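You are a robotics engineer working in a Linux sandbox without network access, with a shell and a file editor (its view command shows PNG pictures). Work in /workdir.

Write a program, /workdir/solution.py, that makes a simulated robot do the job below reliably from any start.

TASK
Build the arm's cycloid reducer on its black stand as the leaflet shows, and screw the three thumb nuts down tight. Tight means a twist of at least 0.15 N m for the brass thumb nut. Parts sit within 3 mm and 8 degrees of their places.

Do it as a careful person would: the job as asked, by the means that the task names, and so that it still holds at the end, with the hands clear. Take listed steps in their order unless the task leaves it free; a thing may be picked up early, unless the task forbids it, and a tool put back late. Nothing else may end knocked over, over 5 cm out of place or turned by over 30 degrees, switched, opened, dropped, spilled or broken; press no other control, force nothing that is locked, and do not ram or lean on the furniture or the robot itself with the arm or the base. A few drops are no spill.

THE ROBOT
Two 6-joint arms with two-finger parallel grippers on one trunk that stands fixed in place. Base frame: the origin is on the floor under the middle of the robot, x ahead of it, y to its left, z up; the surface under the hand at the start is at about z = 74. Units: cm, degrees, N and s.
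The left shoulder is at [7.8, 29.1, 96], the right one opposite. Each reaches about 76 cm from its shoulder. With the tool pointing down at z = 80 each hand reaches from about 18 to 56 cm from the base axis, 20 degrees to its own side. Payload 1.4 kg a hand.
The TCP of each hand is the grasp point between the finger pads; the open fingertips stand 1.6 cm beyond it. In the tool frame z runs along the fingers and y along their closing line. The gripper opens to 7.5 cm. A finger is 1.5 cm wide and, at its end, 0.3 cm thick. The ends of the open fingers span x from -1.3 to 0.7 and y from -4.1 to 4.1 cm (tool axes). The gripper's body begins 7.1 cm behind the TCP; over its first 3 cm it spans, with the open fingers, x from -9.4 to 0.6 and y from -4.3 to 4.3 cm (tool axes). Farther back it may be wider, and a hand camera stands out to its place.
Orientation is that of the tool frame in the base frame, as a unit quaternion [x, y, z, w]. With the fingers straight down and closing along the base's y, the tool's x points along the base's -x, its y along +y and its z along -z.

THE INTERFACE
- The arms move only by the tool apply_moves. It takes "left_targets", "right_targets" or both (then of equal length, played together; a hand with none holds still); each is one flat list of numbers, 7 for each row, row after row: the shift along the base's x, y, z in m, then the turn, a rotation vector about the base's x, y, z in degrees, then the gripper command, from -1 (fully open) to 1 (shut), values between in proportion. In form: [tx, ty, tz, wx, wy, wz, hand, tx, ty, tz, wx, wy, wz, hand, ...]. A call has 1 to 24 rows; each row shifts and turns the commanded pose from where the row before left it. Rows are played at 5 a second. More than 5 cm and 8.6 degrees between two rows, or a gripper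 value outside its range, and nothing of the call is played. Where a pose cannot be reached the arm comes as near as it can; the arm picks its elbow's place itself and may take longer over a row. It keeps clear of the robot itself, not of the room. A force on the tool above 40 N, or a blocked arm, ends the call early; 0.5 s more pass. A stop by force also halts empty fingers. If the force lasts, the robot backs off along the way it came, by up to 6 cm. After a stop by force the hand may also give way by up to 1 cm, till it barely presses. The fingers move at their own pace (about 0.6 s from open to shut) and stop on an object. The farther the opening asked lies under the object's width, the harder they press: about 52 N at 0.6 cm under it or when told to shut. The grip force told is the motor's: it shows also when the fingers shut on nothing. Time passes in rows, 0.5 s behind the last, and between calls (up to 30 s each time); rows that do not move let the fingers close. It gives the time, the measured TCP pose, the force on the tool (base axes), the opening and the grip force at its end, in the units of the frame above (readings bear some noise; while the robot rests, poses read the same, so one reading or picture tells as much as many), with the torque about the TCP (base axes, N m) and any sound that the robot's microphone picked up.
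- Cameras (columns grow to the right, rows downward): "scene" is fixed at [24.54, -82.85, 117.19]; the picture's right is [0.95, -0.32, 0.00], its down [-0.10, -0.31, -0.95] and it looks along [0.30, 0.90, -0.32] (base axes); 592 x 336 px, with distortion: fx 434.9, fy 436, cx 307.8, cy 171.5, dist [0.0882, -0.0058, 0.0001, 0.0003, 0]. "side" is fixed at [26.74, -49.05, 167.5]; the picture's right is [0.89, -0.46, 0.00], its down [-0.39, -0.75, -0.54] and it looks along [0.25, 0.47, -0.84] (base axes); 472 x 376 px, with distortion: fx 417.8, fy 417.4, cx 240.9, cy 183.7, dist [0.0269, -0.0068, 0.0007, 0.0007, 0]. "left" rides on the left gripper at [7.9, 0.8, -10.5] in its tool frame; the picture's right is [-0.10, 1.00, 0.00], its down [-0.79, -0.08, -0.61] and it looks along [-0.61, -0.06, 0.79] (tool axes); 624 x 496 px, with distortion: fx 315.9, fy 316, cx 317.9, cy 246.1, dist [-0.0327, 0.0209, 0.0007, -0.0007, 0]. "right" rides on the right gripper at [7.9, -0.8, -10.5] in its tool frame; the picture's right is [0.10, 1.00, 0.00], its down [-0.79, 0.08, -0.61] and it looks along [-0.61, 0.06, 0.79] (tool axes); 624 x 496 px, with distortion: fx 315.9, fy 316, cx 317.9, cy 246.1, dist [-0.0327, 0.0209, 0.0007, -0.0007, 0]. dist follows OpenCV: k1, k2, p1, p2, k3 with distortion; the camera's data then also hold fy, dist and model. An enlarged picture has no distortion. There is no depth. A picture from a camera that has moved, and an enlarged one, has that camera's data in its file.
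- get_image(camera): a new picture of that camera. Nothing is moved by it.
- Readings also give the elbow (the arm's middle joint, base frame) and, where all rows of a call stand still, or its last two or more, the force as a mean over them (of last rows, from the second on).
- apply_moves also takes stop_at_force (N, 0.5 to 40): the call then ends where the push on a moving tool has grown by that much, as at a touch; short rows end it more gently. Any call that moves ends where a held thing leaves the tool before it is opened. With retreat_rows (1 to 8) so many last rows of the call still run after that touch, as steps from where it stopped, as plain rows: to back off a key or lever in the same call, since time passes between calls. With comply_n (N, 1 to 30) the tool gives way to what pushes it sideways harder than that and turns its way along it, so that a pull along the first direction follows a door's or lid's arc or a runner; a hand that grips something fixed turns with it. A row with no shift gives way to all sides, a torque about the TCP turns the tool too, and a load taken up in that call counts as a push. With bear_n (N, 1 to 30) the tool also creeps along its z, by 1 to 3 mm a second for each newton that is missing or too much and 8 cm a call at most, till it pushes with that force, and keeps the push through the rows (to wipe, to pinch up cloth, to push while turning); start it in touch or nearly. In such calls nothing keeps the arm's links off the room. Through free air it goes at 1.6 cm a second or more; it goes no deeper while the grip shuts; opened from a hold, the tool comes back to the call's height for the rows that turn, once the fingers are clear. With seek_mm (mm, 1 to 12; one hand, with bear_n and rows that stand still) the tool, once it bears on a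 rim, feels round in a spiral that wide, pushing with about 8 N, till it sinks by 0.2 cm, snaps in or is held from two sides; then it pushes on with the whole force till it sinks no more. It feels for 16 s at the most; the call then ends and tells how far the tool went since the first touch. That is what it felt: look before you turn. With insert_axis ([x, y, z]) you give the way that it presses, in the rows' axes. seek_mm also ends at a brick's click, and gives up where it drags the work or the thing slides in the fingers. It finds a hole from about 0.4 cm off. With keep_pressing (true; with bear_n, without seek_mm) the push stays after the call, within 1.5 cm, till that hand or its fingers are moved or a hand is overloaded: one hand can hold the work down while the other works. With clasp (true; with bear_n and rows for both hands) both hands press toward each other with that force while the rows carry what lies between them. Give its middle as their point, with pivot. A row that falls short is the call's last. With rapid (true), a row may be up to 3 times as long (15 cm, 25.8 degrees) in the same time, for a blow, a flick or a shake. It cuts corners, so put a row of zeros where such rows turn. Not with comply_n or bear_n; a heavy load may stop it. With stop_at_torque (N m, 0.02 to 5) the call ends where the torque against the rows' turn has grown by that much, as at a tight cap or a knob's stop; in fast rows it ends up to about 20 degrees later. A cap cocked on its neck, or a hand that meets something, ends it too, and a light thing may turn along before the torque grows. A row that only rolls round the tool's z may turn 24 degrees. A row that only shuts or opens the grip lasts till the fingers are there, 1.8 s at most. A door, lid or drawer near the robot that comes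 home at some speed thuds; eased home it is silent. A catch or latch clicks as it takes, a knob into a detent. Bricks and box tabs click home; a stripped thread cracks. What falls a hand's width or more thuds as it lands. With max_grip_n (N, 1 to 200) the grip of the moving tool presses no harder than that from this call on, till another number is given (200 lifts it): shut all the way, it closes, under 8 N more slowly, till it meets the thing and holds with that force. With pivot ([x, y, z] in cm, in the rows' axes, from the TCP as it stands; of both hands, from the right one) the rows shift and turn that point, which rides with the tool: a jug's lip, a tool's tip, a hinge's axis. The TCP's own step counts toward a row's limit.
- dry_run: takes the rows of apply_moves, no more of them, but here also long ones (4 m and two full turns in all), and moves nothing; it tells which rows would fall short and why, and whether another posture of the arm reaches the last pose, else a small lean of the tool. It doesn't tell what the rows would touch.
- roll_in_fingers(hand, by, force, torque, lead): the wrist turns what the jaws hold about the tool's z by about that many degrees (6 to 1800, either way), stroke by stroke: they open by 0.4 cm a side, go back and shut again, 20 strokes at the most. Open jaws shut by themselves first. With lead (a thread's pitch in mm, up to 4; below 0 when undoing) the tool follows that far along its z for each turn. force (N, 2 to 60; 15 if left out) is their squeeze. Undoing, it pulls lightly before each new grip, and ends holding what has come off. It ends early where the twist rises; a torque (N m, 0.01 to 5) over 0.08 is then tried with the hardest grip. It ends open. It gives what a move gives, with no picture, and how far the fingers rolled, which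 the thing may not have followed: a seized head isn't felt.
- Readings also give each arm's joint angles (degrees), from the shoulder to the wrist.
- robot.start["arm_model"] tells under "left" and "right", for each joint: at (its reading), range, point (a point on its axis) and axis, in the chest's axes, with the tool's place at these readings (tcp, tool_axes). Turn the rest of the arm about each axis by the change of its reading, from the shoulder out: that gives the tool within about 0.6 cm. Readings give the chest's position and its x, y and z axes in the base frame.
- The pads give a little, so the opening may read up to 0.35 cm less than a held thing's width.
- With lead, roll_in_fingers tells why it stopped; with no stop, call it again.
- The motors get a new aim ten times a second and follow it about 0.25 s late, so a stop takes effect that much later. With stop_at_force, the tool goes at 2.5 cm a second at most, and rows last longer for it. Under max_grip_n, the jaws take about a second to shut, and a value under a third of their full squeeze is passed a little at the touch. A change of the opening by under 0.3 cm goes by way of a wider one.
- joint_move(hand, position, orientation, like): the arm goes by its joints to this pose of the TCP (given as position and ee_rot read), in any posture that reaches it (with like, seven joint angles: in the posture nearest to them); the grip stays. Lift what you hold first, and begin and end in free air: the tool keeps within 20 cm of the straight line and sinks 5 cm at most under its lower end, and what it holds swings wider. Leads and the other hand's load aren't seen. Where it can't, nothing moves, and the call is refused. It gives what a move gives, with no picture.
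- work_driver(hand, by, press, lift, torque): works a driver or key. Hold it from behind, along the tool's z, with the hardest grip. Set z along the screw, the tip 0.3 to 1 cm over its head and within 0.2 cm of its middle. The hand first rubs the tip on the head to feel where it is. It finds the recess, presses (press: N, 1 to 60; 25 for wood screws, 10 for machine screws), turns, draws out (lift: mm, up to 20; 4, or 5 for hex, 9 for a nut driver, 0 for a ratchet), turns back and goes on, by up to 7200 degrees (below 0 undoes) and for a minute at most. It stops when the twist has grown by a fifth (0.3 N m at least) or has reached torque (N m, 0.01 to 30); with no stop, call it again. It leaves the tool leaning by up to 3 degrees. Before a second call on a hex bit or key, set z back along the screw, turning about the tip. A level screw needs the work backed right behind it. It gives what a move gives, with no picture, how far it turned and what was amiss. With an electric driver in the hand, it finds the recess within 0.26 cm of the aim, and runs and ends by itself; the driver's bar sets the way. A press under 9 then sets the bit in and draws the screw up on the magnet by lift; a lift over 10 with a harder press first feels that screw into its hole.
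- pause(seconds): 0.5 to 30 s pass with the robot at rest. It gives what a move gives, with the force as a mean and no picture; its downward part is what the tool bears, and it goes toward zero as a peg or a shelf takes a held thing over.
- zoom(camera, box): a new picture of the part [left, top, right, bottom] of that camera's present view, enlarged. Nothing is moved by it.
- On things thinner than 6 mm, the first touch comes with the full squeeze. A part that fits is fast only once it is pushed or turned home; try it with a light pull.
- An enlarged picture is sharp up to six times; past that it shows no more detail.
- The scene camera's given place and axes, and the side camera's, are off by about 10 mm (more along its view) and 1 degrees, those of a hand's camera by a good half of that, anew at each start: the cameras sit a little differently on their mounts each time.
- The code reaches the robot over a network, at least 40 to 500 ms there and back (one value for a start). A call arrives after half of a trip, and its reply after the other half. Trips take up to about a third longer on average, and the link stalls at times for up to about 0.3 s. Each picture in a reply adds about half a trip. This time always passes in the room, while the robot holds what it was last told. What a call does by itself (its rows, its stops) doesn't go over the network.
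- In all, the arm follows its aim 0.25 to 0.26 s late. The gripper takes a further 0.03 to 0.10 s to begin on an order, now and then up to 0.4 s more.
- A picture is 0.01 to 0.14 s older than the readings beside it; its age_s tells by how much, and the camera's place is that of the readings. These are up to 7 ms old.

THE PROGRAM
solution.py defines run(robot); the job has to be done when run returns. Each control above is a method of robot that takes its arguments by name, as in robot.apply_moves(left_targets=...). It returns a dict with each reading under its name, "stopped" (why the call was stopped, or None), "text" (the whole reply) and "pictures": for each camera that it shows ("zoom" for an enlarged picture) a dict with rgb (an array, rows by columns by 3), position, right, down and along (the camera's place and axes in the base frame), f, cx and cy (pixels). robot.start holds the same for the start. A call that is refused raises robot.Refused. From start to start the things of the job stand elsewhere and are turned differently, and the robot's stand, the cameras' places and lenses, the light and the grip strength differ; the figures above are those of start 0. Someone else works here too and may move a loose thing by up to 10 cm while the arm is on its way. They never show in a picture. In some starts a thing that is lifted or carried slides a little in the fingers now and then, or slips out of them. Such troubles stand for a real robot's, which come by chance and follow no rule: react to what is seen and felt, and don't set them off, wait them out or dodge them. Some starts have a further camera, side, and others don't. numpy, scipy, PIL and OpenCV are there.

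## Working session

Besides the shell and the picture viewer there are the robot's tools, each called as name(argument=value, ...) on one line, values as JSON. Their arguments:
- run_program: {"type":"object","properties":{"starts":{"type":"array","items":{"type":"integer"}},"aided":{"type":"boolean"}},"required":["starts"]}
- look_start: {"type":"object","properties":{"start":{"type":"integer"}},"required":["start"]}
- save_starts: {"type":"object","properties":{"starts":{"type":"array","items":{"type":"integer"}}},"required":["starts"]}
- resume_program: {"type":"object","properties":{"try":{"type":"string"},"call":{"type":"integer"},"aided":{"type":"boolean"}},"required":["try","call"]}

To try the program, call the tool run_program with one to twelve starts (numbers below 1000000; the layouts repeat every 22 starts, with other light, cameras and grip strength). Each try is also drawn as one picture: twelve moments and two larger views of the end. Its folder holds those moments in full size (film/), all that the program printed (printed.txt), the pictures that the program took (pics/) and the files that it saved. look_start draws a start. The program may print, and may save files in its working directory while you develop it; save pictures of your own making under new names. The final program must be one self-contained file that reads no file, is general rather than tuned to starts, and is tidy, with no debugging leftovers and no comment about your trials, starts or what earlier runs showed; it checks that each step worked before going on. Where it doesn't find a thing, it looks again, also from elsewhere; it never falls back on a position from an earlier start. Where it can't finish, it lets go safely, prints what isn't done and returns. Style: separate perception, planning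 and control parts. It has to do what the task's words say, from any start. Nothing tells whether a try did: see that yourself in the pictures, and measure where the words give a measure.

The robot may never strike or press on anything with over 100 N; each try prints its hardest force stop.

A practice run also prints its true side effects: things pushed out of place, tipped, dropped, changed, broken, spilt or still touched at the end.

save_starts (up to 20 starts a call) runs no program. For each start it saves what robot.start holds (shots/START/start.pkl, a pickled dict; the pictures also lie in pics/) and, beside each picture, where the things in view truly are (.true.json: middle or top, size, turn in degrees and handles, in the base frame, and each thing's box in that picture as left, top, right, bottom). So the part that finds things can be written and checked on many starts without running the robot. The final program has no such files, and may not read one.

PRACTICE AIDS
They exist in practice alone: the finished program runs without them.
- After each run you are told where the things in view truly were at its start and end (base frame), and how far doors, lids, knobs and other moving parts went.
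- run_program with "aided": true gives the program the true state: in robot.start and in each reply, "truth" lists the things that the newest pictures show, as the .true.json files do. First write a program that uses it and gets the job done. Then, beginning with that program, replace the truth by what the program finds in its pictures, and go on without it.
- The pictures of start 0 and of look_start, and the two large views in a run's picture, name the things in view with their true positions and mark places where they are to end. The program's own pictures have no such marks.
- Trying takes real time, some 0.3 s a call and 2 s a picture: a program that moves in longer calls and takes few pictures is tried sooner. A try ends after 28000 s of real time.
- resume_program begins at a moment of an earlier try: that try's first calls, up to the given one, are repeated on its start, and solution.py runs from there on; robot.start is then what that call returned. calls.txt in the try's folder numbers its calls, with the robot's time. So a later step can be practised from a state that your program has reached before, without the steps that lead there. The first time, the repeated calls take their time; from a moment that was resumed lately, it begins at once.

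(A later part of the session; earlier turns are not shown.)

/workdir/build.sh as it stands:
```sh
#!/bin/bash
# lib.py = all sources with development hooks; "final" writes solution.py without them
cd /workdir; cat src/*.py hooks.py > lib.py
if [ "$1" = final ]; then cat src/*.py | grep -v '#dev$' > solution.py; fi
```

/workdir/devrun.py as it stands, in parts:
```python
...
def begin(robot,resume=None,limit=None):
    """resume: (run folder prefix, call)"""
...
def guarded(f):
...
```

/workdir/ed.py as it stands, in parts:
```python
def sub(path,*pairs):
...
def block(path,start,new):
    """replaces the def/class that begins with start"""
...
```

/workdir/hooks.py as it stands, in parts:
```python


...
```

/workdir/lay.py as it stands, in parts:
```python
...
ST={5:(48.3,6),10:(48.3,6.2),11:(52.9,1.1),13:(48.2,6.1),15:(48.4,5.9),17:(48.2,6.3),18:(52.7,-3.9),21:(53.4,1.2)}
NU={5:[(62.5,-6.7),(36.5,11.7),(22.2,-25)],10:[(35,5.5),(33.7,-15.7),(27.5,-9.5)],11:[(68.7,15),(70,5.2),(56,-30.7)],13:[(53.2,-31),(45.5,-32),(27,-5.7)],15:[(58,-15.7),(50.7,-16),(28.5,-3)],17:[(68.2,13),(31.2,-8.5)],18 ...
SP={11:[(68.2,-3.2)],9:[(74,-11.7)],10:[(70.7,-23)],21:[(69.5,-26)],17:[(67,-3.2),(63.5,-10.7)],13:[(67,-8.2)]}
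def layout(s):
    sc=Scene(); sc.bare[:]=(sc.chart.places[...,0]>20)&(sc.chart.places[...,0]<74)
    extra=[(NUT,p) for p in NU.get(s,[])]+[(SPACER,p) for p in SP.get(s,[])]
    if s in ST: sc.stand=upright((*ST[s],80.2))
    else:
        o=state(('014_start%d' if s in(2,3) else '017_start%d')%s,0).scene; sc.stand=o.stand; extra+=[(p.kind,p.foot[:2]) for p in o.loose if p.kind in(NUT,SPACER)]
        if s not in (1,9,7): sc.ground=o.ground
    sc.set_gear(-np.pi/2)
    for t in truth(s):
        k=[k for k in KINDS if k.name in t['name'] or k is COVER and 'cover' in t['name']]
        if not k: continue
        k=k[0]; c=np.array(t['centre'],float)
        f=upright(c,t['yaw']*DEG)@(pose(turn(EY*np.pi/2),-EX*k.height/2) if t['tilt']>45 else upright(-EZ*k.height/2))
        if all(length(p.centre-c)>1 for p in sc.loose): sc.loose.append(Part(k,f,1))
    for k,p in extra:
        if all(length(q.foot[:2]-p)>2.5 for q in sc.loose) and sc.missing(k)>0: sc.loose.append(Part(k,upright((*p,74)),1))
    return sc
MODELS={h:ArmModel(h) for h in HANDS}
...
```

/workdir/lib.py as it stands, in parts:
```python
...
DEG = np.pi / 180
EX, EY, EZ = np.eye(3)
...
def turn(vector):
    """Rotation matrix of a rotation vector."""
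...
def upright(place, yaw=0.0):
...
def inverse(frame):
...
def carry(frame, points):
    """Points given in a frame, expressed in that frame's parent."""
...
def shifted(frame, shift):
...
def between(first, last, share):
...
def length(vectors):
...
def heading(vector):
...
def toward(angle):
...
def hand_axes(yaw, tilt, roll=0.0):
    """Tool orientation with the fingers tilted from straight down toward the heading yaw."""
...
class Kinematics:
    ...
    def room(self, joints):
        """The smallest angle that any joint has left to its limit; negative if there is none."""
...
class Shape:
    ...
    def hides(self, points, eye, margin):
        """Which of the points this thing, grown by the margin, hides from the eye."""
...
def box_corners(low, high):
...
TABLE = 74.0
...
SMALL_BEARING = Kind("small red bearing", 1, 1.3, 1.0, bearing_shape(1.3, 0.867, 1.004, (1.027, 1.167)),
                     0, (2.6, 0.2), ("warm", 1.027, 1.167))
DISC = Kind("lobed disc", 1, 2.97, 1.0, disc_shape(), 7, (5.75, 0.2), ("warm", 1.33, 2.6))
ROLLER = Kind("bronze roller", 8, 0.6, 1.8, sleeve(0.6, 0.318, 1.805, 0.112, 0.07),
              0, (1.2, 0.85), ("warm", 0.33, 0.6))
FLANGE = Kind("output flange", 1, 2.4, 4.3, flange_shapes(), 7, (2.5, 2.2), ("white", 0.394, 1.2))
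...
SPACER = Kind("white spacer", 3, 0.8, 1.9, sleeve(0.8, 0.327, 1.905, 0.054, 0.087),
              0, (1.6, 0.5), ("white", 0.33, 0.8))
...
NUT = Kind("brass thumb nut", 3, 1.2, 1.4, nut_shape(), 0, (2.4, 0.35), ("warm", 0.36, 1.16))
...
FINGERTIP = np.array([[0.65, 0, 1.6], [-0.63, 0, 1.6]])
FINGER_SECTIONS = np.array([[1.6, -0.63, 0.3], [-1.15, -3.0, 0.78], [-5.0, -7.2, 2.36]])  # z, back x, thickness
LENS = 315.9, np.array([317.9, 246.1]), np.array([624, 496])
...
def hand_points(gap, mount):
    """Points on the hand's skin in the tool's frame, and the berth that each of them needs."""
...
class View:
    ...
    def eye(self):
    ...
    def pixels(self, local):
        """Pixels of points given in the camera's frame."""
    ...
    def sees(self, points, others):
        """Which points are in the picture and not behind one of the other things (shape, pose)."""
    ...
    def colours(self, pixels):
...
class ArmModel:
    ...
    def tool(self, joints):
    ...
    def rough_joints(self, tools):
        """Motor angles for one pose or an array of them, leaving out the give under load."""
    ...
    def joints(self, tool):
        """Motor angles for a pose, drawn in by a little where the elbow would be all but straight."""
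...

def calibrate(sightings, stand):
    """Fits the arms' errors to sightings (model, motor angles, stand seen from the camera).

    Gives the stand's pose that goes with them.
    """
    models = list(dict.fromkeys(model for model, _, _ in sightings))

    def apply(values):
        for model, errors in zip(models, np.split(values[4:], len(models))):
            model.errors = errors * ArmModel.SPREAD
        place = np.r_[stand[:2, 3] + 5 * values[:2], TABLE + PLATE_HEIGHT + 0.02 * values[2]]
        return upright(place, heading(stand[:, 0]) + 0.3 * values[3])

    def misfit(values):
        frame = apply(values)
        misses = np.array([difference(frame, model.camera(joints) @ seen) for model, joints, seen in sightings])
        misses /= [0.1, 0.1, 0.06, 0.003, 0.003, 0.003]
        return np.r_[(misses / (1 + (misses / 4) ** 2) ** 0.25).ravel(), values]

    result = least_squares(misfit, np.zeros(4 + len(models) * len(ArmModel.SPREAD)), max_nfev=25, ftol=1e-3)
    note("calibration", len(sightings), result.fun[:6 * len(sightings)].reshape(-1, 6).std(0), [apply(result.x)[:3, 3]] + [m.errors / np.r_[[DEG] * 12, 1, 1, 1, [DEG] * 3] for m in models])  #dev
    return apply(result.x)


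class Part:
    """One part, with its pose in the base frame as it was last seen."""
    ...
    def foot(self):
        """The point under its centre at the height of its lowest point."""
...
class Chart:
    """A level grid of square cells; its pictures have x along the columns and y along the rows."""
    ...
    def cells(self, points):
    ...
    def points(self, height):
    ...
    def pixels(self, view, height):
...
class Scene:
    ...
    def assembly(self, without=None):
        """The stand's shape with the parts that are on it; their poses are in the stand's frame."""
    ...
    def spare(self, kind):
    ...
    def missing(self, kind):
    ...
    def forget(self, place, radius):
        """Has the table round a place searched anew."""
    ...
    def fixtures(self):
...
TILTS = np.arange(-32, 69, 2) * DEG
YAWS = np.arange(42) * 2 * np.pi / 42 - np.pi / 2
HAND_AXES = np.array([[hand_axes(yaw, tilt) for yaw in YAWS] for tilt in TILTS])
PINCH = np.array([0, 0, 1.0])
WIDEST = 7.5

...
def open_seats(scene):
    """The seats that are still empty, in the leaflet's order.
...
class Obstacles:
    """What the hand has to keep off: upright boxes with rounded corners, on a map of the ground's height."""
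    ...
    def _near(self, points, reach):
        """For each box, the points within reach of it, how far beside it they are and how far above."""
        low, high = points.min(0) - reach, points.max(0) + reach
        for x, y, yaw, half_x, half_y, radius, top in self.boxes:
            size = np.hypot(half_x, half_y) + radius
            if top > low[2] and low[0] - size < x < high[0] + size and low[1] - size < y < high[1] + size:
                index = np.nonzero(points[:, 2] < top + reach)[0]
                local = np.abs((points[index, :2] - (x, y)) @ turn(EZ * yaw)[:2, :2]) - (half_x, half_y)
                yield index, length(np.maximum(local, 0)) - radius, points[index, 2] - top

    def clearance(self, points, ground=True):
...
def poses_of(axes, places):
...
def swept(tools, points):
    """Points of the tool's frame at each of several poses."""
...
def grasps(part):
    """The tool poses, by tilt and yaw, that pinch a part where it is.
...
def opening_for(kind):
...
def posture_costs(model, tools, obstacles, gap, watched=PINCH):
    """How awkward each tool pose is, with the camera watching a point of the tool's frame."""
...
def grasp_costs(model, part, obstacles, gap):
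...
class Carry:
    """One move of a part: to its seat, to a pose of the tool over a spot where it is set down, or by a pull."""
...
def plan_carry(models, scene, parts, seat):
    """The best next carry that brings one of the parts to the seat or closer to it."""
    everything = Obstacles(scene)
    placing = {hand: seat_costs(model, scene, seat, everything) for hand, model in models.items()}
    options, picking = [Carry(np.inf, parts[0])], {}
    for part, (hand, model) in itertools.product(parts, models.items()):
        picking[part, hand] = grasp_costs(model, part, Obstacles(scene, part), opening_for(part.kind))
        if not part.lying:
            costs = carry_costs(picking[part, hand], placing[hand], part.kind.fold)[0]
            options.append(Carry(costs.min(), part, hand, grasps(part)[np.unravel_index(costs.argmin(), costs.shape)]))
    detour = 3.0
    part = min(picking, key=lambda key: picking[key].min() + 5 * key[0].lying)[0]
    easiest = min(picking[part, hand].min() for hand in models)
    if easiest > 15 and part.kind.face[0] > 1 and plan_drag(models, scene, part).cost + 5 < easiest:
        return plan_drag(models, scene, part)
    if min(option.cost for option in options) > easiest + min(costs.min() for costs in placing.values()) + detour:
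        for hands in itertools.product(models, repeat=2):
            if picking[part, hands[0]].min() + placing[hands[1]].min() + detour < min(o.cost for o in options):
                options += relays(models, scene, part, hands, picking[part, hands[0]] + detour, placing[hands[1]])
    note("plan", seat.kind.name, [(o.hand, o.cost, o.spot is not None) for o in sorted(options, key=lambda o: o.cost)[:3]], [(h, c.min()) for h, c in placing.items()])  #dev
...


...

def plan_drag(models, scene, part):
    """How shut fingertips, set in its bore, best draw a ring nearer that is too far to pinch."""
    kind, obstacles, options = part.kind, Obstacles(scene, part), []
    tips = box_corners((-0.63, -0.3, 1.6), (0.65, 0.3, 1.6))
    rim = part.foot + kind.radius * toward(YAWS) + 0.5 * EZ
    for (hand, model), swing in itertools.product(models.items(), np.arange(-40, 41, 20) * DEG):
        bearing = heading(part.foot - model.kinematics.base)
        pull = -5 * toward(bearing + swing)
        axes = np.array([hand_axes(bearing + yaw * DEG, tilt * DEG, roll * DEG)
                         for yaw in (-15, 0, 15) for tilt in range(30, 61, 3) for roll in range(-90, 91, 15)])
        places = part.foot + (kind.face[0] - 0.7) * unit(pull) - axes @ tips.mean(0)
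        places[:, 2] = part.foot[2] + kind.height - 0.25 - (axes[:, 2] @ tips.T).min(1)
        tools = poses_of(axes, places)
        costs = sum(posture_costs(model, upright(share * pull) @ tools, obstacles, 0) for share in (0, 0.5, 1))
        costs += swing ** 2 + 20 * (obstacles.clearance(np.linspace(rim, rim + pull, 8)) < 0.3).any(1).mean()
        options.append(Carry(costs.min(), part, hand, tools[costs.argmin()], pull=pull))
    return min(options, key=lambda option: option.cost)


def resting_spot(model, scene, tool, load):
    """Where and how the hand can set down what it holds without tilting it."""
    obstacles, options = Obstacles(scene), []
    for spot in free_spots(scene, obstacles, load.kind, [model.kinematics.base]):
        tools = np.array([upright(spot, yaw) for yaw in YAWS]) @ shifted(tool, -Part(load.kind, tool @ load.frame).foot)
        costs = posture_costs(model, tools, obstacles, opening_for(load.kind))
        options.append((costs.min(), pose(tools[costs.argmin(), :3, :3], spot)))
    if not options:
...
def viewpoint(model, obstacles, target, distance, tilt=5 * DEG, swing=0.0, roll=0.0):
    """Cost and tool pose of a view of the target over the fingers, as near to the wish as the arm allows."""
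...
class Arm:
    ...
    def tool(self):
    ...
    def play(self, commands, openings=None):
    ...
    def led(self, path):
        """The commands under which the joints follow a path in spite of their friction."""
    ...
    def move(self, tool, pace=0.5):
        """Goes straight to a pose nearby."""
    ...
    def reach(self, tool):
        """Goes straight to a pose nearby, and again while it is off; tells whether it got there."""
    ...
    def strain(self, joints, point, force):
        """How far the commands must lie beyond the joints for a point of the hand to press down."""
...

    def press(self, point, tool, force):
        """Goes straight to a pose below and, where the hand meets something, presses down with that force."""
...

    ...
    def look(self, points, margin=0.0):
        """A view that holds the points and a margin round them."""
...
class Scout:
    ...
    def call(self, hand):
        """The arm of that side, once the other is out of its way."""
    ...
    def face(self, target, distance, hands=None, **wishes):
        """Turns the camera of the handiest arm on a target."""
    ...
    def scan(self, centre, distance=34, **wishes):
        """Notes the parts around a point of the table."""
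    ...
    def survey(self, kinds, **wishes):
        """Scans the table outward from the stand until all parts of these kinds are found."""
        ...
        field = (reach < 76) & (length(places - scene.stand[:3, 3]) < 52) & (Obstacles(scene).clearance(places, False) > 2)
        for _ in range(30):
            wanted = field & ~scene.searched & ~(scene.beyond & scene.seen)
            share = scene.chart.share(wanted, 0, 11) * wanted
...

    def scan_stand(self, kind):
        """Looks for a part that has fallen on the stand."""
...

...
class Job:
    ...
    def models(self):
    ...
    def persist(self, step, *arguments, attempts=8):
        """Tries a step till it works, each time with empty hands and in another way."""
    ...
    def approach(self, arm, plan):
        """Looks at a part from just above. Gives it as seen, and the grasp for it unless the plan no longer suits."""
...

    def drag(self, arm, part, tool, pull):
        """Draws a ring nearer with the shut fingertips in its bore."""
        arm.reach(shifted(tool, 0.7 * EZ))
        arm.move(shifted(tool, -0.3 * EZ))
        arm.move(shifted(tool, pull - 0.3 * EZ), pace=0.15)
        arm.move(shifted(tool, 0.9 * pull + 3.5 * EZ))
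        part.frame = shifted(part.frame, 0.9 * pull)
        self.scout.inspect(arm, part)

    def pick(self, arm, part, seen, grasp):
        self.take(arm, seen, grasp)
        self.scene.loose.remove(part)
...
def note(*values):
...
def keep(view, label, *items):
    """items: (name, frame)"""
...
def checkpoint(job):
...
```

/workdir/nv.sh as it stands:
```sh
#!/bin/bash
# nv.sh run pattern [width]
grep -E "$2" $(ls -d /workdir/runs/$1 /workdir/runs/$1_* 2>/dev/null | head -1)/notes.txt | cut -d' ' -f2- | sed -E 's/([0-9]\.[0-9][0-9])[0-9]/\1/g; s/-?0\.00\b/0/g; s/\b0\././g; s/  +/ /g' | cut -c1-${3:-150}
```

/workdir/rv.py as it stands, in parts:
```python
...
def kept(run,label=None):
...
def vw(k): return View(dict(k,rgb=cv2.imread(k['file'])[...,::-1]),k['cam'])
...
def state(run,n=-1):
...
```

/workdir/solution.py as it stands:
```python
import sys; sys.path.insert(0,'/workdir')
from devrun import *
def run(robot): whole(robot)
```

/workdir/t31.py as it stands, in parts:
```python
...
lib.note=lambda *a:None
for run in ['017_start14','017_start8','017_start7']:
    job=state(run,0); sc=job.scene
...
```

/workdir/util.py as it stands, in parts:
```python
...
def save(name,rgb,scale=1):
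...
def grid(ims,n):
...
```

```bash
cd /workdir && sed -i 's/sc=Scene(); sc.bare/sc=Scene(); sc.ground[:]=74; sc.bare/' lay.py; export OPENBLAS_NUM_THREADS=1; (python lay.py $(seq 0 10) > l1.txt 2>&1 & python lay.py $(seq 11 21) > l2.txt 2>&1; wait); cat l1.txt l2.txt; for s in 0 4 16; do ./nv.sh 017_start$s 'plan' 110 | awk '{for(i=1;i<=NF;i++) if($i ~ /^\[\[/){ if ($(i+1)+0>6) print; break}}'; done;  for s in 0 14 19 9 8; do ./nv.sh 017_start$s 'calibration' 400 | tail -1 | cut -c50-; done
```

```text
0 roll(59,-2) rR 17.8 t52 e-47 | cove(72,20) lR 6.2 t52 e-33 | nut(63,2) rR 18.9 t56 e-47
1 roll(70,-1) lR 6.5 t58 e-52
2 roll(58,1) rR 8.6 t58 e-29
3 
4 roll(38,-29) rR 42.3 t22 e-13 | cove(22,18) lR 6.2 t14 e37
5 disc(63,12) l 6.4 t28 e-48 | spac?
6 roll(36,-18) rR 11.5 t54 e75 | cove(77,-19) rR 13.5 t58 e-59
7 
8 roll(47,-20) rR 36.4 t48 e46 | flan(75,-8) rR 38.3 t64 e-61 | cove(71,8) lR 6.7 t56 e-33 | nut?
9 disc(72,0) lD 1.4 t60 e-47
10 bear(59,10) l 19.8 t22 e-48 | spac?
11 spac?
12 roll(60,5) l 6.4 t28 e-44
13 roll(59,12) l 8.0 t20 e-49 | spac?
14 roll(48,6) lR 38.2 t56 e18 | spac(59,-36) r 6.8 t44 e11 | cove(76,17) lR 9.1 t58 e-44 | nut(65,-22) r 7.1 t46 e-9 | nut(72,6) lR 49.3 t56 e-44
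15 roll(44,16) lR 23.6 t48 e53 | spac?
16 roll(47,-5) rR 17.2 t54 e35
17 nut?
18 spac? | nut(72,0) l 34.5 t58 e-62
19 cove(77,20) lR 14.8 t58 e-60
20 roll(59,1) rR 18.4 t50 e-35 | cove(70,19) lR 6.1 t46 e-35
21 bear(68,7) lR 9.3 t44 e-47 | roll(69,-1) rR 10.2 t54 e-49 | roll(64,7) lR 36.6 t56 e-49 | spac? | nut(74,5) l 56.1 t60 e-57
p119 t471 plan bronze roller [[right 7.72 True] [right 7.72 True] [right 7.73 True]] [[left 0] [right .03]]
p129 t539 plan bronze roller [[right 18.62 True] [right 18.62 True] [right 18.62 True]] [[left .01] [right .06
p175 t761 plan cover [[left 6.59 True] [left 7.18 True] [left 7.53 True]] [[left 2.00] [right 2.21]]
p205 t890 plan brass thumb nut [[right 25.01 True] [right 25.02 True] [right 25.02 True]] [[left 0] [right 0]]
p143 t688 plan bronze roller [[right 6.33 True] [right 6.34 True] [right 6.34 True]] [[left .01] [right .47]]
[(48.96 5.80 80.19) (-1.13 -1.44 .89 -2.32 2.30 .13 -0 .05 .04 .15 -.23 0 .03 -.03 0 -.13 .13 .05) (-.59 -1.01 .82 -1.14 .62 -.45 0 .04 .04 .06 -.44 -0 .09 .02 .05 .20 .51 -.04)]
57.89 -.13 80.19) (-1.41 -1.28 .73 -.98 .97 -1.46 -0 .04 .09 .16 -.26 0 .08 -.09 .06 -.15 .40 .05) (-.21 -.04 .58 2.24 -3.55 -.56 -0 .01 .02 .60 -.63 -0 .13 .12 .12 .49 -.1 -.17)]
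[(48.56 11.73 80.2) (1.06 -.73 .30 .64 -.23 .69 -0 .03 .01 .10 -.21 -0 .10 .01 .11 .25 -.26 .01) (.41 -1.35 .82 -1.91 .72 4.19 -0 .05 .10 .24 -.15 -0 .04 .07 .01 .23 .18 .07)]
 [(53.83 -8.64 80.19) (.04 -.46 .04 -.23 2.08 -2.48 0 .04 .02 .27 -.11 0 .14 -.10 .02 .29 .27 .02) (.22 -1.29 .73 -1.98 .19 .65 0 .04 .05 -.02 -.47 0 .16 .06 -.01 -.22 .22 -.05)]
 [(53.19 -9.28 80.19) (-.09 -.85 .86 -.29 .29 -.79 0 .05 -.01 .16 -.51 0 .15 -.08 .05 .55 .12 .07) (-.77 -.57 .43 .82 .21 2.03 0 .02 .03 .25 -.13 0 .23 .13 .01 -.27 -.12 -.08)]
```

```bash
cd /workdir && sed -i 's/8:\[(70.5,6)\]/8:[(65.5,-8)]/' lay.py; cat > t34.py <<'E'
from lay import *
lib.note=lambda *a:None
CASES=[(14,NUT,(72,6)),(21,ROLLER,(64,7)),(21,NUT,(74,5)),(18,NUT,(72,0)),(8,NUT,(65,-8)),(0,NUT,(63,2)),(0,ROLLER,(59,-2)),(10,SMALL_BEARING,(59,10)),(20,ROLLER,(59,1)),(8,FLANGE,(75,-8)),(9,SPACER,(74,-12)),(9,NUT,(64,2)),(11,NUT,(70,5))]
def case(s,kind,at):
    sc=layout(s); part=min(sc.spare(kind),key=lambda p:length(p.foot[:2]-at))
    while True:
        seat=open_seats(sc)[0]; sp=[p for p in sc.spare(seat.kind) if p is not part]
        if seat.kind is kind and not sp: return sc,part
        if sp: sc.loose.remove(sp[0])
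        sc.seat(Part(seat.kind,seat.frame))
if __name__=='__main__':
  for c in CASES:
    sc,part=case(*c); k=part.kind; ob=Obstacles(sc,part); out=[]
    for h,m in MODELS.items():
        most=(7.5-k.width)/2-.6
        for a in (0,most,-most):
            T=grasps(part)@upright(a*EY); gap=7.5 if a else opening_for(k); co=posture_costs(m,T,ob,gap); i=np.unravel_index(co.argmin(),co.shape)
            if co.min()<60:
                P,b=hand_points(gap,m.mount); cl=ob.clearance(swept(T[i],P)); j=(b-cl).argmax()
                out.append((co.min(),'%s a%.1f %.1f t%.0f e%.0f clr %.1f at %s'%(h[0],a,co.min(),TILTS[i[0]]/DEG,m.rough_joints(T[i])[2]/DEG,cl[j],P[j].round().astype(int)),a))
    print(c[0],k.name,part.foot[:2].round(1),'\n    ',' | '.join([o[1] for o in sorted(out) if not o[2]][:1]+[o[1] for o in sorted(out) if o[2]][:1]))
E
python t34.py
```

```text
14 brass thumb nut [71.5  5.5] 
     l a0.0 44.3 t56 e-44 clr -0.5 at [ 1 -5 -6] | l a1.9 33.1 t52 e-57 clr -0.2 at [ 1 -5 -6]
21 bronze roller [63.9  6.6] 
     l a0.0 31.3 t56 e-49 clr -0.4 at [ 0 -3 -2] | l a2.5 30.9 t34 e-57 clr -0.2 at [ 1 -4 -4]
21 brass thumb nut [74.  5.] 
     l a0.0 42.7 t60 e-61 clr -0.3 at [ 10   0 -12] | l a1.9 27.8 t58 e-69 clr 0.2 at [ 10   0 -12]
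18 brass thumb nut [71.7  0.2] 
     l a0.0 19.8 t58 e-62 clr 0.2 at [ 10   0 -12] | l a1.9 17.9 t58 e-59 clr 0.2 at [ 10   0 -12]
8 brass thumb nut [65.5 -8. ] 
     r a0.0 42.0 t40 e-49 clr -0.5 at [ 1  4 -5] | r a-1.9 41.9 t40 e-49 clr -0.5 at [ 1  6 -5]
0 brass thumb nut [63.   1.8] 
     r a0.0 13.9 t56 e-47 clr 0.3 at [ 1  5 -6] | r a-1.9 0.7 t40 e-51 clr 0.5 at [ 1  6 -5]
0 bronze roller [59.  -1.7] 
     r a0.0 12.9 t52 e-47 clr 0.0 at [-3  2 -1] | l a-2.5 16.3 t30 e-56 clr 0.3 at [  8   0 -11]
10 small red bearing [59.1  9.7] 
     l a0.0 18.3 t22 e-48 clr 0.2 at [ 10   2 -12] | l a1.9 5.4 t18 e-58 clr 0.6 at [ 10   2 -12]
20 bronze roller [58.9  1. ] 
     r a0.0 10.6 t48 e-59 clr 0.2 at [-4  3 -3] | r a-2.5 8.1 t48 e-60 clr 0.3 at [-4  5 -3]
8 output flange [74.7 -7.5] 
     r a0.0 24.7 t66 e-55 clr 0.0 at [ 10   0 -12] | r a1.9 7.6 t64 e-63 clr 0.6 at [ 10   0 -12]
9 white spacer [ 73.9 -12.4] 
     r a0.0 0.6 t58 e-47 clr 0.7 at [ 10  -2 -12] | r a2.4 0.6 t58 e-45 clr 0.7 at [ 10   0 -12]
9 brass thumb nut [64.3  2.6] 
     l a0.0 0.0 t46 e-30 clr 0.3 at [ 1 -2  1] | l a1.9 0.0 t46 e-30 clr 0.5 at [-3 -6 -4]
11 brass thumb nut [70.   5.2] 
     l a0.0 0.1 t56 e-36 clr 0.8 at [ 10   0 -12] | l a1.9 0.0 t56 e-35 clr 0.8 at [ 10   0 -12]
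```

```bash
cd /workdir && cat > t35.py <<'E'
from t34 import *
def hp(gap,mount,official):
    P,b=hand_points(gap,mount); P=P.copy()
    if official:
        i=P[:,2]==-5.5; P[i,2]=-7.1; P[i,1]*=4.3/5
    return P,b
for c in CASES[:10]:
    sc,part=case(*c); k=part.kind; ob=Obstacles(sc,part); out=[]
    for name,official,high,rolls,asides in (('now',0,0,[0],[0]),('off',1,0,[0],[0]),('high',1,1,[0],[0]),('aside',1,1,[0],[-1,1]),('roll',1,1,[-30,-15,15,30],[0])):
        best=(-9,)
        for h,m in MODELS.items():
          for a in asides:
            a*=(7.5-k.width)/2-.6
            be=heading(part.foot-m.kinematics.base); G=np.array(list(itertools.product(np.arange(-60,61,4),np.arange(10,69,2),rolls)))
            A=np.array([hand_axes(be+y*DEG,t*DEG,r*DEG) for y,t,r in G]); flat=((G[:,1]-48)/10).clip(high,1)
            hh=k.grip_height+flat*min(k.height-k.grip_height-.7,1); sb=flat*min(.1*k.width,.4)
            low=(A[:,2]@(FINGERTIP-PINCH).T).min(-1); T=poses_of(A,part.foot+EZ*(hh-low)[:,None]-sb[:,None]*toward(be+G[:,0]*DEG)-A@(PINCH-a*EY))
            q=m.rough_joints(T); ok=(m.kinematics.room(q)>3*DEG)&(q[:,2]>-60*DEG)
            if not ok.any(): continue
            P,b=hp(7.5 if a else opening_for(k),m.mount,official); cl=ob.clearance(swept(T[ok],P)); i=cl.min(1).argmax()
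            best=max(best,(round(cl[i].min(),2),h[0],G[ok][i].tolist(),P[cl[i].argmin()].round().astype(int).tolist()))
        out.append(name+' '+' '.join(map(str,best)))
    print(c[0],k.name,part.foot[:2].round(1),'\n    ',' | '.join(out).replace(', ',','))
E
python t35.py
```

```text
14 brass thumb nut [71.5  5.5] 
     now -0.5 l [-28,58,0] [1,-4,-4] | off -0.42 l [8,52,0] [1,-4,-5] | high -0.5 l [-28,58,0] [1,-4,-4] | aside -0.1 l [16,52,0] [1,-4,-7] | roll -0.23 l [-8,52,-30] [1,2,2]
21 bronze roller [63.9  6.6] 
     now -0.34 l [-56,54,0] [0,-3,-2] | off -0.34 l [-56,54,0] [0,-3,-2] | high -0.35 l [-56,54,0] [0,-3,-2] | aside -0.12 l [48,36,0] [1,-4,-4] | roll -0.02 l [-4,32,-30] [1,1,-4]
21 brass thumb nut [74.  5.] 
     now -0.34 l [-8,60,0] [10,0,-12] | off -0.34 l [-8,60,0] [10,0,-12] | high -0.34 l [-8,60,0] [10,0,-12] | aside -0.34 l [0,60,0] [10,0,-12] | roll -0.11 l [-12,60,15] [10,0,-12]
18 brass thumb nut [71.7  0.2] 
     now -0.34 l [-12,60,0] [10,0,-12] | off -0.34 l [-12,60,0] [10,0,-12] | high -0.34 l [-12,60,0] [10,0,-12] | aside 0.25 l [4,58,0] [10,0,-12] | roll -0.11 l [-16,60,15] [10,0,-12]
8 brass thumb nut [65.5 -8. ] 
     now -0.5 r [8,36,0] [1,4,-4] | off -0.5 r [8,36,0] [1,4,-4] | high -0.5 r [8,34,0] [1,4,-4] | aside -0.41 r [0,34,0] [1,2,-10] | roll -0.4 r [40,48,30] [1,4,-5]
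0 brass thumb nut [63.   1.8] 
     now 0.61 r [48,56,0] [1,2,2] | off 0.61 r [48,56,0] [1,2,2] | high 0.68 r [48,56,0] [1,2,2] | aside 0.68 r [-16,38,0] [7,0,-11] | roll 0.32 r [0,38,15] [1,-2,2]
0 bronze roller [59.  -1.7] 
     now 0.01 r [56,58,0] [-3,2,-1] | off 0.01 r [56,58,0] [-3,2,-1] | high 0.01 r [52,54,0] [-3,2,-1] | aside 0.48 l [-16,30,0] [8,0,-11] | roll 0.24 r [56,54,15] [1,2,1]
10 small red bearing [59.1  9.7] 
     now 0.19 l [16,20,0] [1,2,2] | off 0.19 l [16,20,0] [1,2,2] | high 0.23 l [20,20,0] [1,-4,-4] | aside 0.29 l [20,18,0] [1,4,2] | roll 0.1 l [0,18,-15] [1,2,2]
20 bronze roller [58.9  1. ] 
     now 0.29 r [60,58,0] [1,2,1] | off 0.29 r [60,58,0] [1,2,1] | high 0.32 r [52,52,0] [1,2,2] | aside 0.84 l [-8,28,0] [8,2,-11] | roll 0.5 l [-4,26,-30] [1,-1,-4]
8 output flange [74.7 -7.5] 
     now 0.23 r [24,66,0] [10,0,-12] | off 0.23 r [24,66,0] [10,0,-12] | high 0.23 r [24,66,0] [10,0,-12] | aside 0.36 r [32,66,0] [10,0,-12] | roll 2.13 r [20,58,-30] [1,2,2]
```

```bash
cd /workdir && python - <<'E'
from ed import *
sub('40','''                yield index, length(np.maximum(local, 0)) - radius, points[index, 2] - top
''','''                yield index, length(local.clip(0)) + local.max(1).clip(None, 0) - radius, points[index, 2] - top
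''')
E
./build.sh; cat > t36.py <<'E'
from rv import *
ims=[]
for run,at in (('017_start8',(66,-8)),('017_start14',(71.5,5.5))):
    sc=state(run,0).scene; ch=Chart((at[0]-7,at[1]-7),(at[0]+7,at[1]+7),0.07); L=[]
    for k in kept(run):
        if k['label'] not in('scan','strays','sighting','spot'): continue
        v=vw(k) if length(k['cam'][:2,3]-at)<35 else None
        if v: L.append((v.sees(ch.points(75.4)[60:140:8,60:140:8],sc.fixtures()).mean(),k['n'],v))
    for s,n,v in sorted(L,key=lambda x:-x[0])[:5]:
        im=np.ascontiguousarray(v.colours(ch.pixels(v,75.4)).astype(np.uint8).transpose(1,0,2)[::-1,::-1]); cv2.circle(im,(100,100),2,(255,0,255),-1); cv2.putText(im,'%d %.2f %s'%(n,s,v.eye.round()),(3,12),0,.35,(255,0,255),1); ims.append(im)
save('a',grid(ims,5))
E
python t36.py
```

```text
(no output)
```

View /workdir/v/a.png

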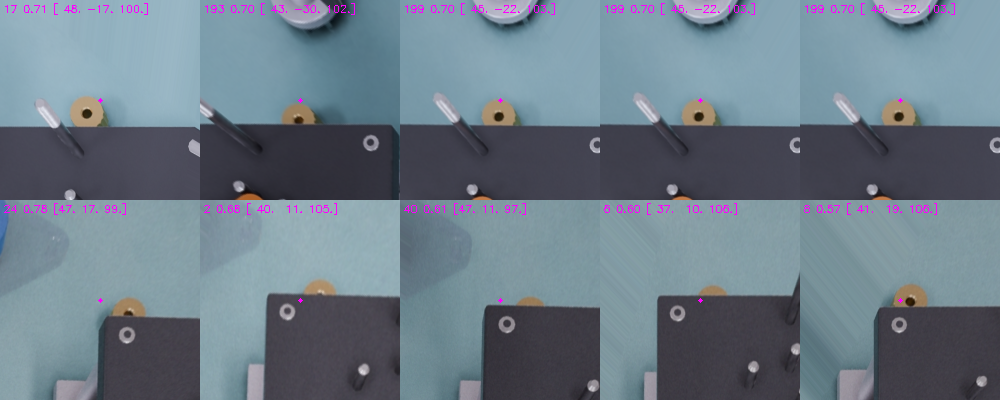

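```bash
cd /workdir && sed -i 's/8:\[(65.5,-8)\]/8:[(64.9,-7.7)]/; s/14:\[(71.5,5.5)\]/14:[(70.7,3.9)]/' lay.py; cat > t35.py <<'E'
from t34 import *
def hp(gap,mount,official):
    P,b=hand_points(gap,mount); P=P.copy()
    if official:
        i=P[:,2]==-5.5; P[i,2]=-7.1; P[i,1]*=4.3/5
    return P,b
G=np.array(list(itertools.product(np.arange(-72,73,8),np.arange(6,69,3),np.arange(-120,121,8))))
A0=np.array([hand_axes(*g) for g in G*DEG])
for c in [CASES[int(i)] for i in sys.argv[1:]]:
    sc,part=case(*c); k=part.kind; ob=Obstacles(sc,part); out=[]
    for name,gap,official in (('pinch',k.width+1,0),('pinchO',k.width+1,1),('touch',0,0),('touchO',0,1),('touchO3',3,1),('touchO7',7.5,1)):
        best=(-9,)
        for h,m in MODELS.items():
            be=heading(part.foot-m.kinematics.base); A=turn(EZ*be)@A0
            if name.startswith('pinch'):
                inc=np.abs(A[:,2,1]); low=(A[:,2]@(FINGERTIP-PINCH).T).min(-1); hh=np.maximum(.2+inc*gap/2,k.grip_height)
                T=poses_of(A,part.foot+EZ*(hh-low)[:,None]-A@PINCH); ok=hh+inc*k.width/2<k.height-.35
            else:
                tips=box_corners((-.63,-gap/2-.3,1.6),(.65,gap/2+.3,1.6)); lo=tips[(A[:,2]@tips.T).argmin(1)]
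                T=poses_of(A,part.foot+EZ*k.height-np.einsum('nij,nj->ni',A,lo)); ok=True
            q=m.rough_joints(T); ok=ok&(m.kinematics.room(q)>3*DEG)&(q[:,2]>-60*DEG)
            if not ok.any(): continue
            P,b=hp(gap,m.mount,official); cl=ob.clearance(swept(T[ok],P))+1.0*(P[:,2]>1); i=cl.min(1).argmax()
            best=max(best,(round(cl[i].min(),2),h[0],G[ok][i].tolist(),P[cl[i].argmin()].round().astype(int).tolist()))
        out.append(name+' '+' '.join(map(str,best)))
    print(c[0],k.name,part.foot[:2].round(1),'\n    ',' | '.join(out).replace(', ',','),flush=True)
E
export OPENBLAS_NUM_THREADS=1; (python t35.py 0 1 2 3 > l1.txt 2>&1 & python t35.py 4 6 7 8 > l2.txt 2>&1; wait); cat l1.txt l2.txt
```

```text
14 brass thumb nut [70.7  3.9] 
     pinch -0.86 l [-8,54,-16] [1,-4,-5] | pinchO -0.86 l [-8,54,-16] [1,-4,-5] | touch 0.27 l [-24,63,-56] [1,-2,-5] | touchO 0.27 l [-24,63,-56] [1,-2,-5] | touchO3 0.32 l [-24,60,-40] [1,-2,-5] | touchO7 0.53 l [-32,66,-48] [8,0,-11]
21 bronze roller [63.9  6.6] 
     pinch 0.21 l [-40,48,-64] [1,-1,-4] | pinchO 0.21 l [-40,48,-64] [1,-1,-4] | touch 1.26 l [-40,48,-88] [1,0,-3] | touchO 1.26 l [-40,48,-88] [1,0,-3] | touchO3 1.24 l [-40,51,-88] [1,2,1] | touchO7 1.24 l [-56,66,-48] [1,-4,1]
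21 brass thumb nut [74.  5.] 
     pinch -0.17 l [-8,60,16] [10,0,-12] | pinchO -0.17 l [-8,60,16] [10,0,-12] | touch 1.62 l [-24,60,32] [10,0,-12] | touchO 1.62 l [-24,60,32] [10,0,-12] | touchO3 1.76 l [-8,60,32] [1,-2,1] | touchO7 1.76 l [16,57,-88] [1,4,1]
18 brass thumb nut [71.7  0.2] 
     pinch -0.17 l [-16,60,16] [10,0,-12] | pinchO -0.17 l [-16,60,16] [10,0,-12] | touch 1.62 l [-24,60,32] [10,0,-12] | touchO 1.64 l [-24,60,40] [-9,-4,-7] | touchO3 1.76 l [-16,60,32] [1,-2,1] | touchO7 1.71 l [-8,63,32] [1,-4,1]
8 brass thumb nut [64.9 -7.7] 
     pinch -0.72 r [16,36,16] [8,0,-11] | pinchO -0.72 r [16,36,16] [8,0,-11] | touch 0.26 r [48,63,48] [1,5,-6] | touchO 0.29 r [48,63,48] [8,0,-11] | touchO3 0.01 l [-24,63,-88] [1,4,-5] | touchO7 0.18 r [40,54,80] [8,-2,-11]
0 bronze roller [59.  -1.7] 
     pinch 0.51 r [48,48,56] [1,-2,1] | pinchO 0.51 r [48,48,56] [1,-2,1] | touch 1.53 r [24,27,88] [1,0,1] | touchO 1.53 r [24,27,88] [1,0,1] | touchO3 1.5 r [24,30,88] [1,-2,1] | touchO7 1.44 r [24,36,64] [1,-4,1]
10 small red bearing [59.1  9.7] 
     pinch 0.19 l [0,21,-16] [10,0,-12] | pinchO 0.19 l [0,21,-16] [10,0,-12] | touch 1.36 l [-48,36,-72] [1,1,0] | touchO 1.36 l [-48,36,-72] [1,1,0] | touchO3 1.39 l [-56,45,-72] [1,2,0] | touchO7 1.39 l [-56,45,-72] [1,4,0]
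20 bronze roller [58.9  1. ] 
     pinch 0.85 r [24,33,56] [1,3,-4] | pinchO 0.85 r [24,33,56] [1,3,-4] | touch 1.72 r [40,42,88] [1,0,1] | touchO 1.72 r [40,42,88] [1,0,1] | touchO3 1.73 r [48,54,72] [1,-2,0] | touchO7 1.73 r [48,54,72] [1,-4,0]
```

```bash
cd /workdir && cat > e3.py <<'E'
from ed import *
block('40','def plan_drag','''
def plan_drag(models, scene, part):
    """How the shut fingertips, pressing on a part that cannot be pinched, best draw it to where it can be."""
    def touching(axes, point):
        lowest = TIP_CORNERS[(axes[:, 2] @ TIP_CORNERS.T).argmin(1)]
        return poses_of(axes, point - np.einsum("nij,nj->ni", axes, lowest))

    kind, obstacles, options, handy = part.kind, Obstacles(scene, part), [Carry(np.inf, part)], {}
    top = 2 * part.centre - part.foot
    ahead = 0 if part.lying else np.mean(kind.face) * (1 if kind.face[1] > 2 else -1)
    for hand, model in models.items():
        axes = turn(EZ * heading(top - model.kinematics.base)) @ ROLLED_AXES
        handy[hand] = axes[np.argsort(posture_costs(model, touching(axes, top), obstacles, 0))[:150]]
    for distance, direction in itertools.product((4, 8), toward(YAWS[::3])):
        pull, rim = distance * direction, part.foot + kind.radius * toward(YAWS) + 0.5 * EZ
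        hindered = (obstacles.clearance(np.linspace(rim, rim + pull, 9)[1:]) < 0.2).any(1).mean()
        moved = Part(kind, shifted(part.frame, pull))
        onward = min(60, *(grasp_costs(model, moved, obstacles, opening_for(kind)).min() for model in models.values()))
        for hand, model in models.items():
            tools = touching(handy[hand], top + ahead * direction)
            costs = sum(weight * posture_costs(model, upright(share * pull) @ tools, obstacles, 0)
                        for share, weight in ((0, 0.5), (0.3, 0.2), (0.6, 0.15), (1, 0.15)))
            cost = costs.min() + 0.3 * onward + 40 * hindered + 0.2 * distance
            options.append(Carry(cost, part, hand, tools[costs.argmin()], pull=pull))
    return min(options, key=lambda option: option.cost)
''')
sub('40','''PINCH = np.array([0, 0, 1.0])
''','''ROLLED_AXES = np.array([hand_axes(*DEG * np.array(angles))
                        for angles in itertools.product(range(-64, 65, 8), range(18, 69, 3), range(-104, 105, 8))])
PINCH = np.array([0, 0, 1.0])
''','''    if easiest > 15 and part.kind.face[0] > 1 and plan_drag(models, scene, part).cost + 5 < easiest:
        return plan_drag(models, scene, part)
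''','''    drag = plan_drag(models, scene, part) if easiest > 20 else options[0]
    if drag.cost + 15 < easiest:
        note("plan drag", part.kind.name, part.foot, easiest, drag.cost, drag.hand, drag.pull)  #dev
        return drag
''')
sub('25','''FINGER_SECTIONS =''','''TIP_CORNERS = box_corners((-0.63, -0.3, 1.6), (0.65, 0.3, 1.6))  # of both fingers when they are shut
FINGER_SECTIONS =''')
block('50','def press','''
    def press(self, point, tool, force, throughout=False):
        """Goes straight to a pose and presses down with that force on what the hand meets there, or on the way."""
        start = self.tool
        shares = np.r_[np.linspace(0, 1, int(length((tool - start)[:3, 3]) / 0.6) + 3)[1:], 1]
        path = np.array([self.model.joints(between(start, tool, share)) for share in shares])
        commands = self.led(path) + np.outer(shares ** (0 if throughout else 4), self.strain(self.joints, point, force))
        self.play(commands)
        note("  press", force, "miss", self.tool[:3, 3] - tool[:3, 3], "F", self.force, "lag", (commands[-1] - self.joints) / DEG)  #dev
''')
block('60','def drag','''
    def drag(self, arm, part, tool, pull):
        """Draws a part along the table under the shut fingertips, and has it looked for anew."""
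        arm.reach(shifted(tool, 0.5 * EZ))
        arm.press(part.centre, shifted(tool, -0.1 * EZ), 2)
        self.scene.loose.remove(part)
        self.scene.forget(part.foot + pull / 2, 9)
        arm.press(part.centre, shifted(arm.tool, pull), 2.5, throughout=True)
        keep(arm.look(part.centre + pull, 4), "dragged", ("fingers0", arm.tool))  #dev
        arm.move(shifted(arm.tool, 3.5 * EZ))
''')
sub('55','''        for _ in range(30):
            wanted =''','''        self.scan_behind_stand(kinds)
        for _ in range(30):
            wanted =''','''    def scan_stand(self, kind):''','''    def scan_behind_stand(self, kinds):
        """Looks down behind the stand, with the wrist rolled so that the camera stands far out."""
        scene, middle = self.scene, np.r_[self.scene.stand[:2, 3], TABLE]
        for hand in sorted(self.calibrated, key=lambda hand: length(middle - self.arms[hand].kinematics.base)):
            kinematics = self.arms[hand].kinematics
            places = middle + 13 * toward(heading(middle - kinematics.base) + np.array([0, -0.4, 0.4]))
            if any(scene.missing(kind) > 0 for kind in kinds) and not scene.searched[scene.chart.cells(places)].all():
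                self.scan(places[0], 30, hands=[hand], tilt=20 * DEG, roll=90 * DEG * kinematics.side)

    def scan_stand(self, kind):''')
E
python e3.py && ./build.sh && cat > t37.py <<'E'
from t34 import *
import time
CASES.append((9,DISC,(72,0)))
for c in [CASES[int(i)] for i in sys.argv[1:]]:
    sc,part=case(*c); k=part.kind; ob=Obstacles(sc,part); t=time.time()
    pc=min(grasp_costs(m,part,ob,opening_for(k)).min() for m in MODELS.values())
    p=plan_drag(MODELS,sc,part); m=MODELS[p.hand]; P,b=hand_points(0,m.mount)
    end=min(grasp_costs(m,Part(k,shifted(part.frame,p.pull)),ob,opening_for(k)).min() for m in MODELS.values())
    cl=[(ob.clearance(swept(upright(s*p.pull)@p.grasp,P))+(P[:,2]>1)).min().round(2) for s in(0,.5,1)]
    eye=(shifted(p.grasp,3.4*EZ)@m.mount)[:3,3]; rim=part.foot+k.height*EZ+k.radius*toward(YAWS); vis=1-sc.assembly().hides(carry(inverse(sc.stand),rim),carry(inverse(sc.stand),eye),0).mean()
    print(c[0],k.name,'pinch %.1f drag %.1f end %.1f'%(pc,p.cost,end),p.hand,p.pull.round(1),(m.rough_joints(p.grasp)/DEG).round(),np.array(cl),'vis %.2f'%vis,'%.0fs'%(time.time()-t),flush=True)
    if c[0] in (8,14):
      for h,m in MODELS.items():
        for sg in (1,-1):
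          mid=np.r_[sc.stand[:2,3],74]; pl=mid+13*toward(heading(mid-m.kinematics.base)); co,T=viewpoint(m,ob,pl,30,tilt=20*DEG,roll=90*DEG*m.kinematics.side*sg); print('    view',h,sg,'%.1f'%co,(T@m.mount)[:3,3].round())
E
export OPENBLAS_NUM_THREADS=1; (python t37.py 0 1 2 3 13 > l1.txt 2>&1 & python t37.py 4 5 6 7 > l2.txt 2>&1; wait); cat l1.txt l2.txt
```

```text
14 brass thumb nut pinch 84.8 drag 14.4 end 1.2 left [0. 8. 0.] [-14.  85. -55.   0. -28. -32.] [0.01 1.13 1.13] vis 1.00 34s
    view left 1 7.1 [63. 10. 98.]
    view left -1 7.9 [51. -4. 97.]
    view right 1 6.5 [ 64.  -9. 100.]
    view right -1 7.9 [51.  4. 97.]
21 bronze roller pinch 33.4 drag 3.1 end 0.9 left [1.7 3.6 0. ] [ -9.  76. -39.  10. -42. -36.] [0.44 1.46 1.91] vis 1.00 26s
21 brass thumb nut pinch 46.8 drag 2.1 end 1.9 left [-1.7  3.6  0. ] [-20.  82. -48.  -6. -15.  48.] [1.   0.93 1.22] vis 1.00 13s
18 brass thumb nut pinch 25.8 drag 2.3 end 1.6 left [-1.7  3.6  0. ] [-22.  83. -50.  -4. -23.  53.] [1.22 1.22 0.63] vis 1.00 28s
9 lobed disc pinch 66.3 drag 1.5 end 1.8 left [-3.1  2.5  0. ] [-26.  77. -39.  -7.   1.  23.] [0.68 0.68 0.68] vis 1.00 11s
8 brass thumb nut pinch 70.2 drag 20.8 end 1.3 left [0. 8. 0.] [-24.  87. -58.   2. -28. -32.] [-0.06  0.15  1.13] vis 1.00 44s
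    view left 1 7.3 [60. -0. 98.]
    view left -1 8.3 [ 45. -12.  97.]
    view right 1 1.3 [ 57. -15. 101.]
    view right -1 1.3 [ 50.  -3. 100.]
0 brass thumb nut pinch 15.9 drag 1.2 end 1.0 right [ 0. -4.  0.] [ 26.  69. -32.   4.  15.   3.] [0.7  0.71 0.84] vis 1.00 47s
0 bronze roller pinch 14.8 drag 1.1 end 0.3 right [ 0. -4.  0.] [ 22.  66. -33.  22.  24.  -6.] [0.36 1.41 1.97] vis 1.00 33s
10 small red bearing pinch 19.8 drag 3.1 end 0.1 left [0. 8. 0.] [-11.  69. -35.  28. -37.   0.] [0.47 0.94 1.54] vis 0.69 24s
```

```bash
cd /workdir && cat > solution.py <<'E'
from devrun import *
from lib import *
def hard(job):
    sc=job.scene
    for i in range(4):
        costs=[(min(grasp_costs(m,p,Obstacles(sc,p),opening_for(p.kind)).min() for m in job.models.values()),p) for p in sc.loose]
        note('hard',len(sc.loose),[(p.kind.name,p.foot,p.lying,c) for c,p in costs if c>6])
        c,part=max(costs,key=lambda x:x[0])
        if c<14: break
        plan=plan_drag(job.models,sc,part); note('plan drag',part.kind.name,part.foot,plan.cost,plan.hand,plan.pull)
        arm=job.scout.call(plan.hand); seen,grasp=job.approach(arm,plan)
        if grasp is None: continue
        job.drag(arm,part,grasp,plan.pull); job.scout.survey([part.kind]); checkpoint(job)
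def run(robot):
    job=begin(robot,None,1800)
    def f():
        job.persist(job.prepare); checkpoint(job); job.persist(hard,job,attempts=2)
    guarded(f)
E
```

```text
(no output)
```

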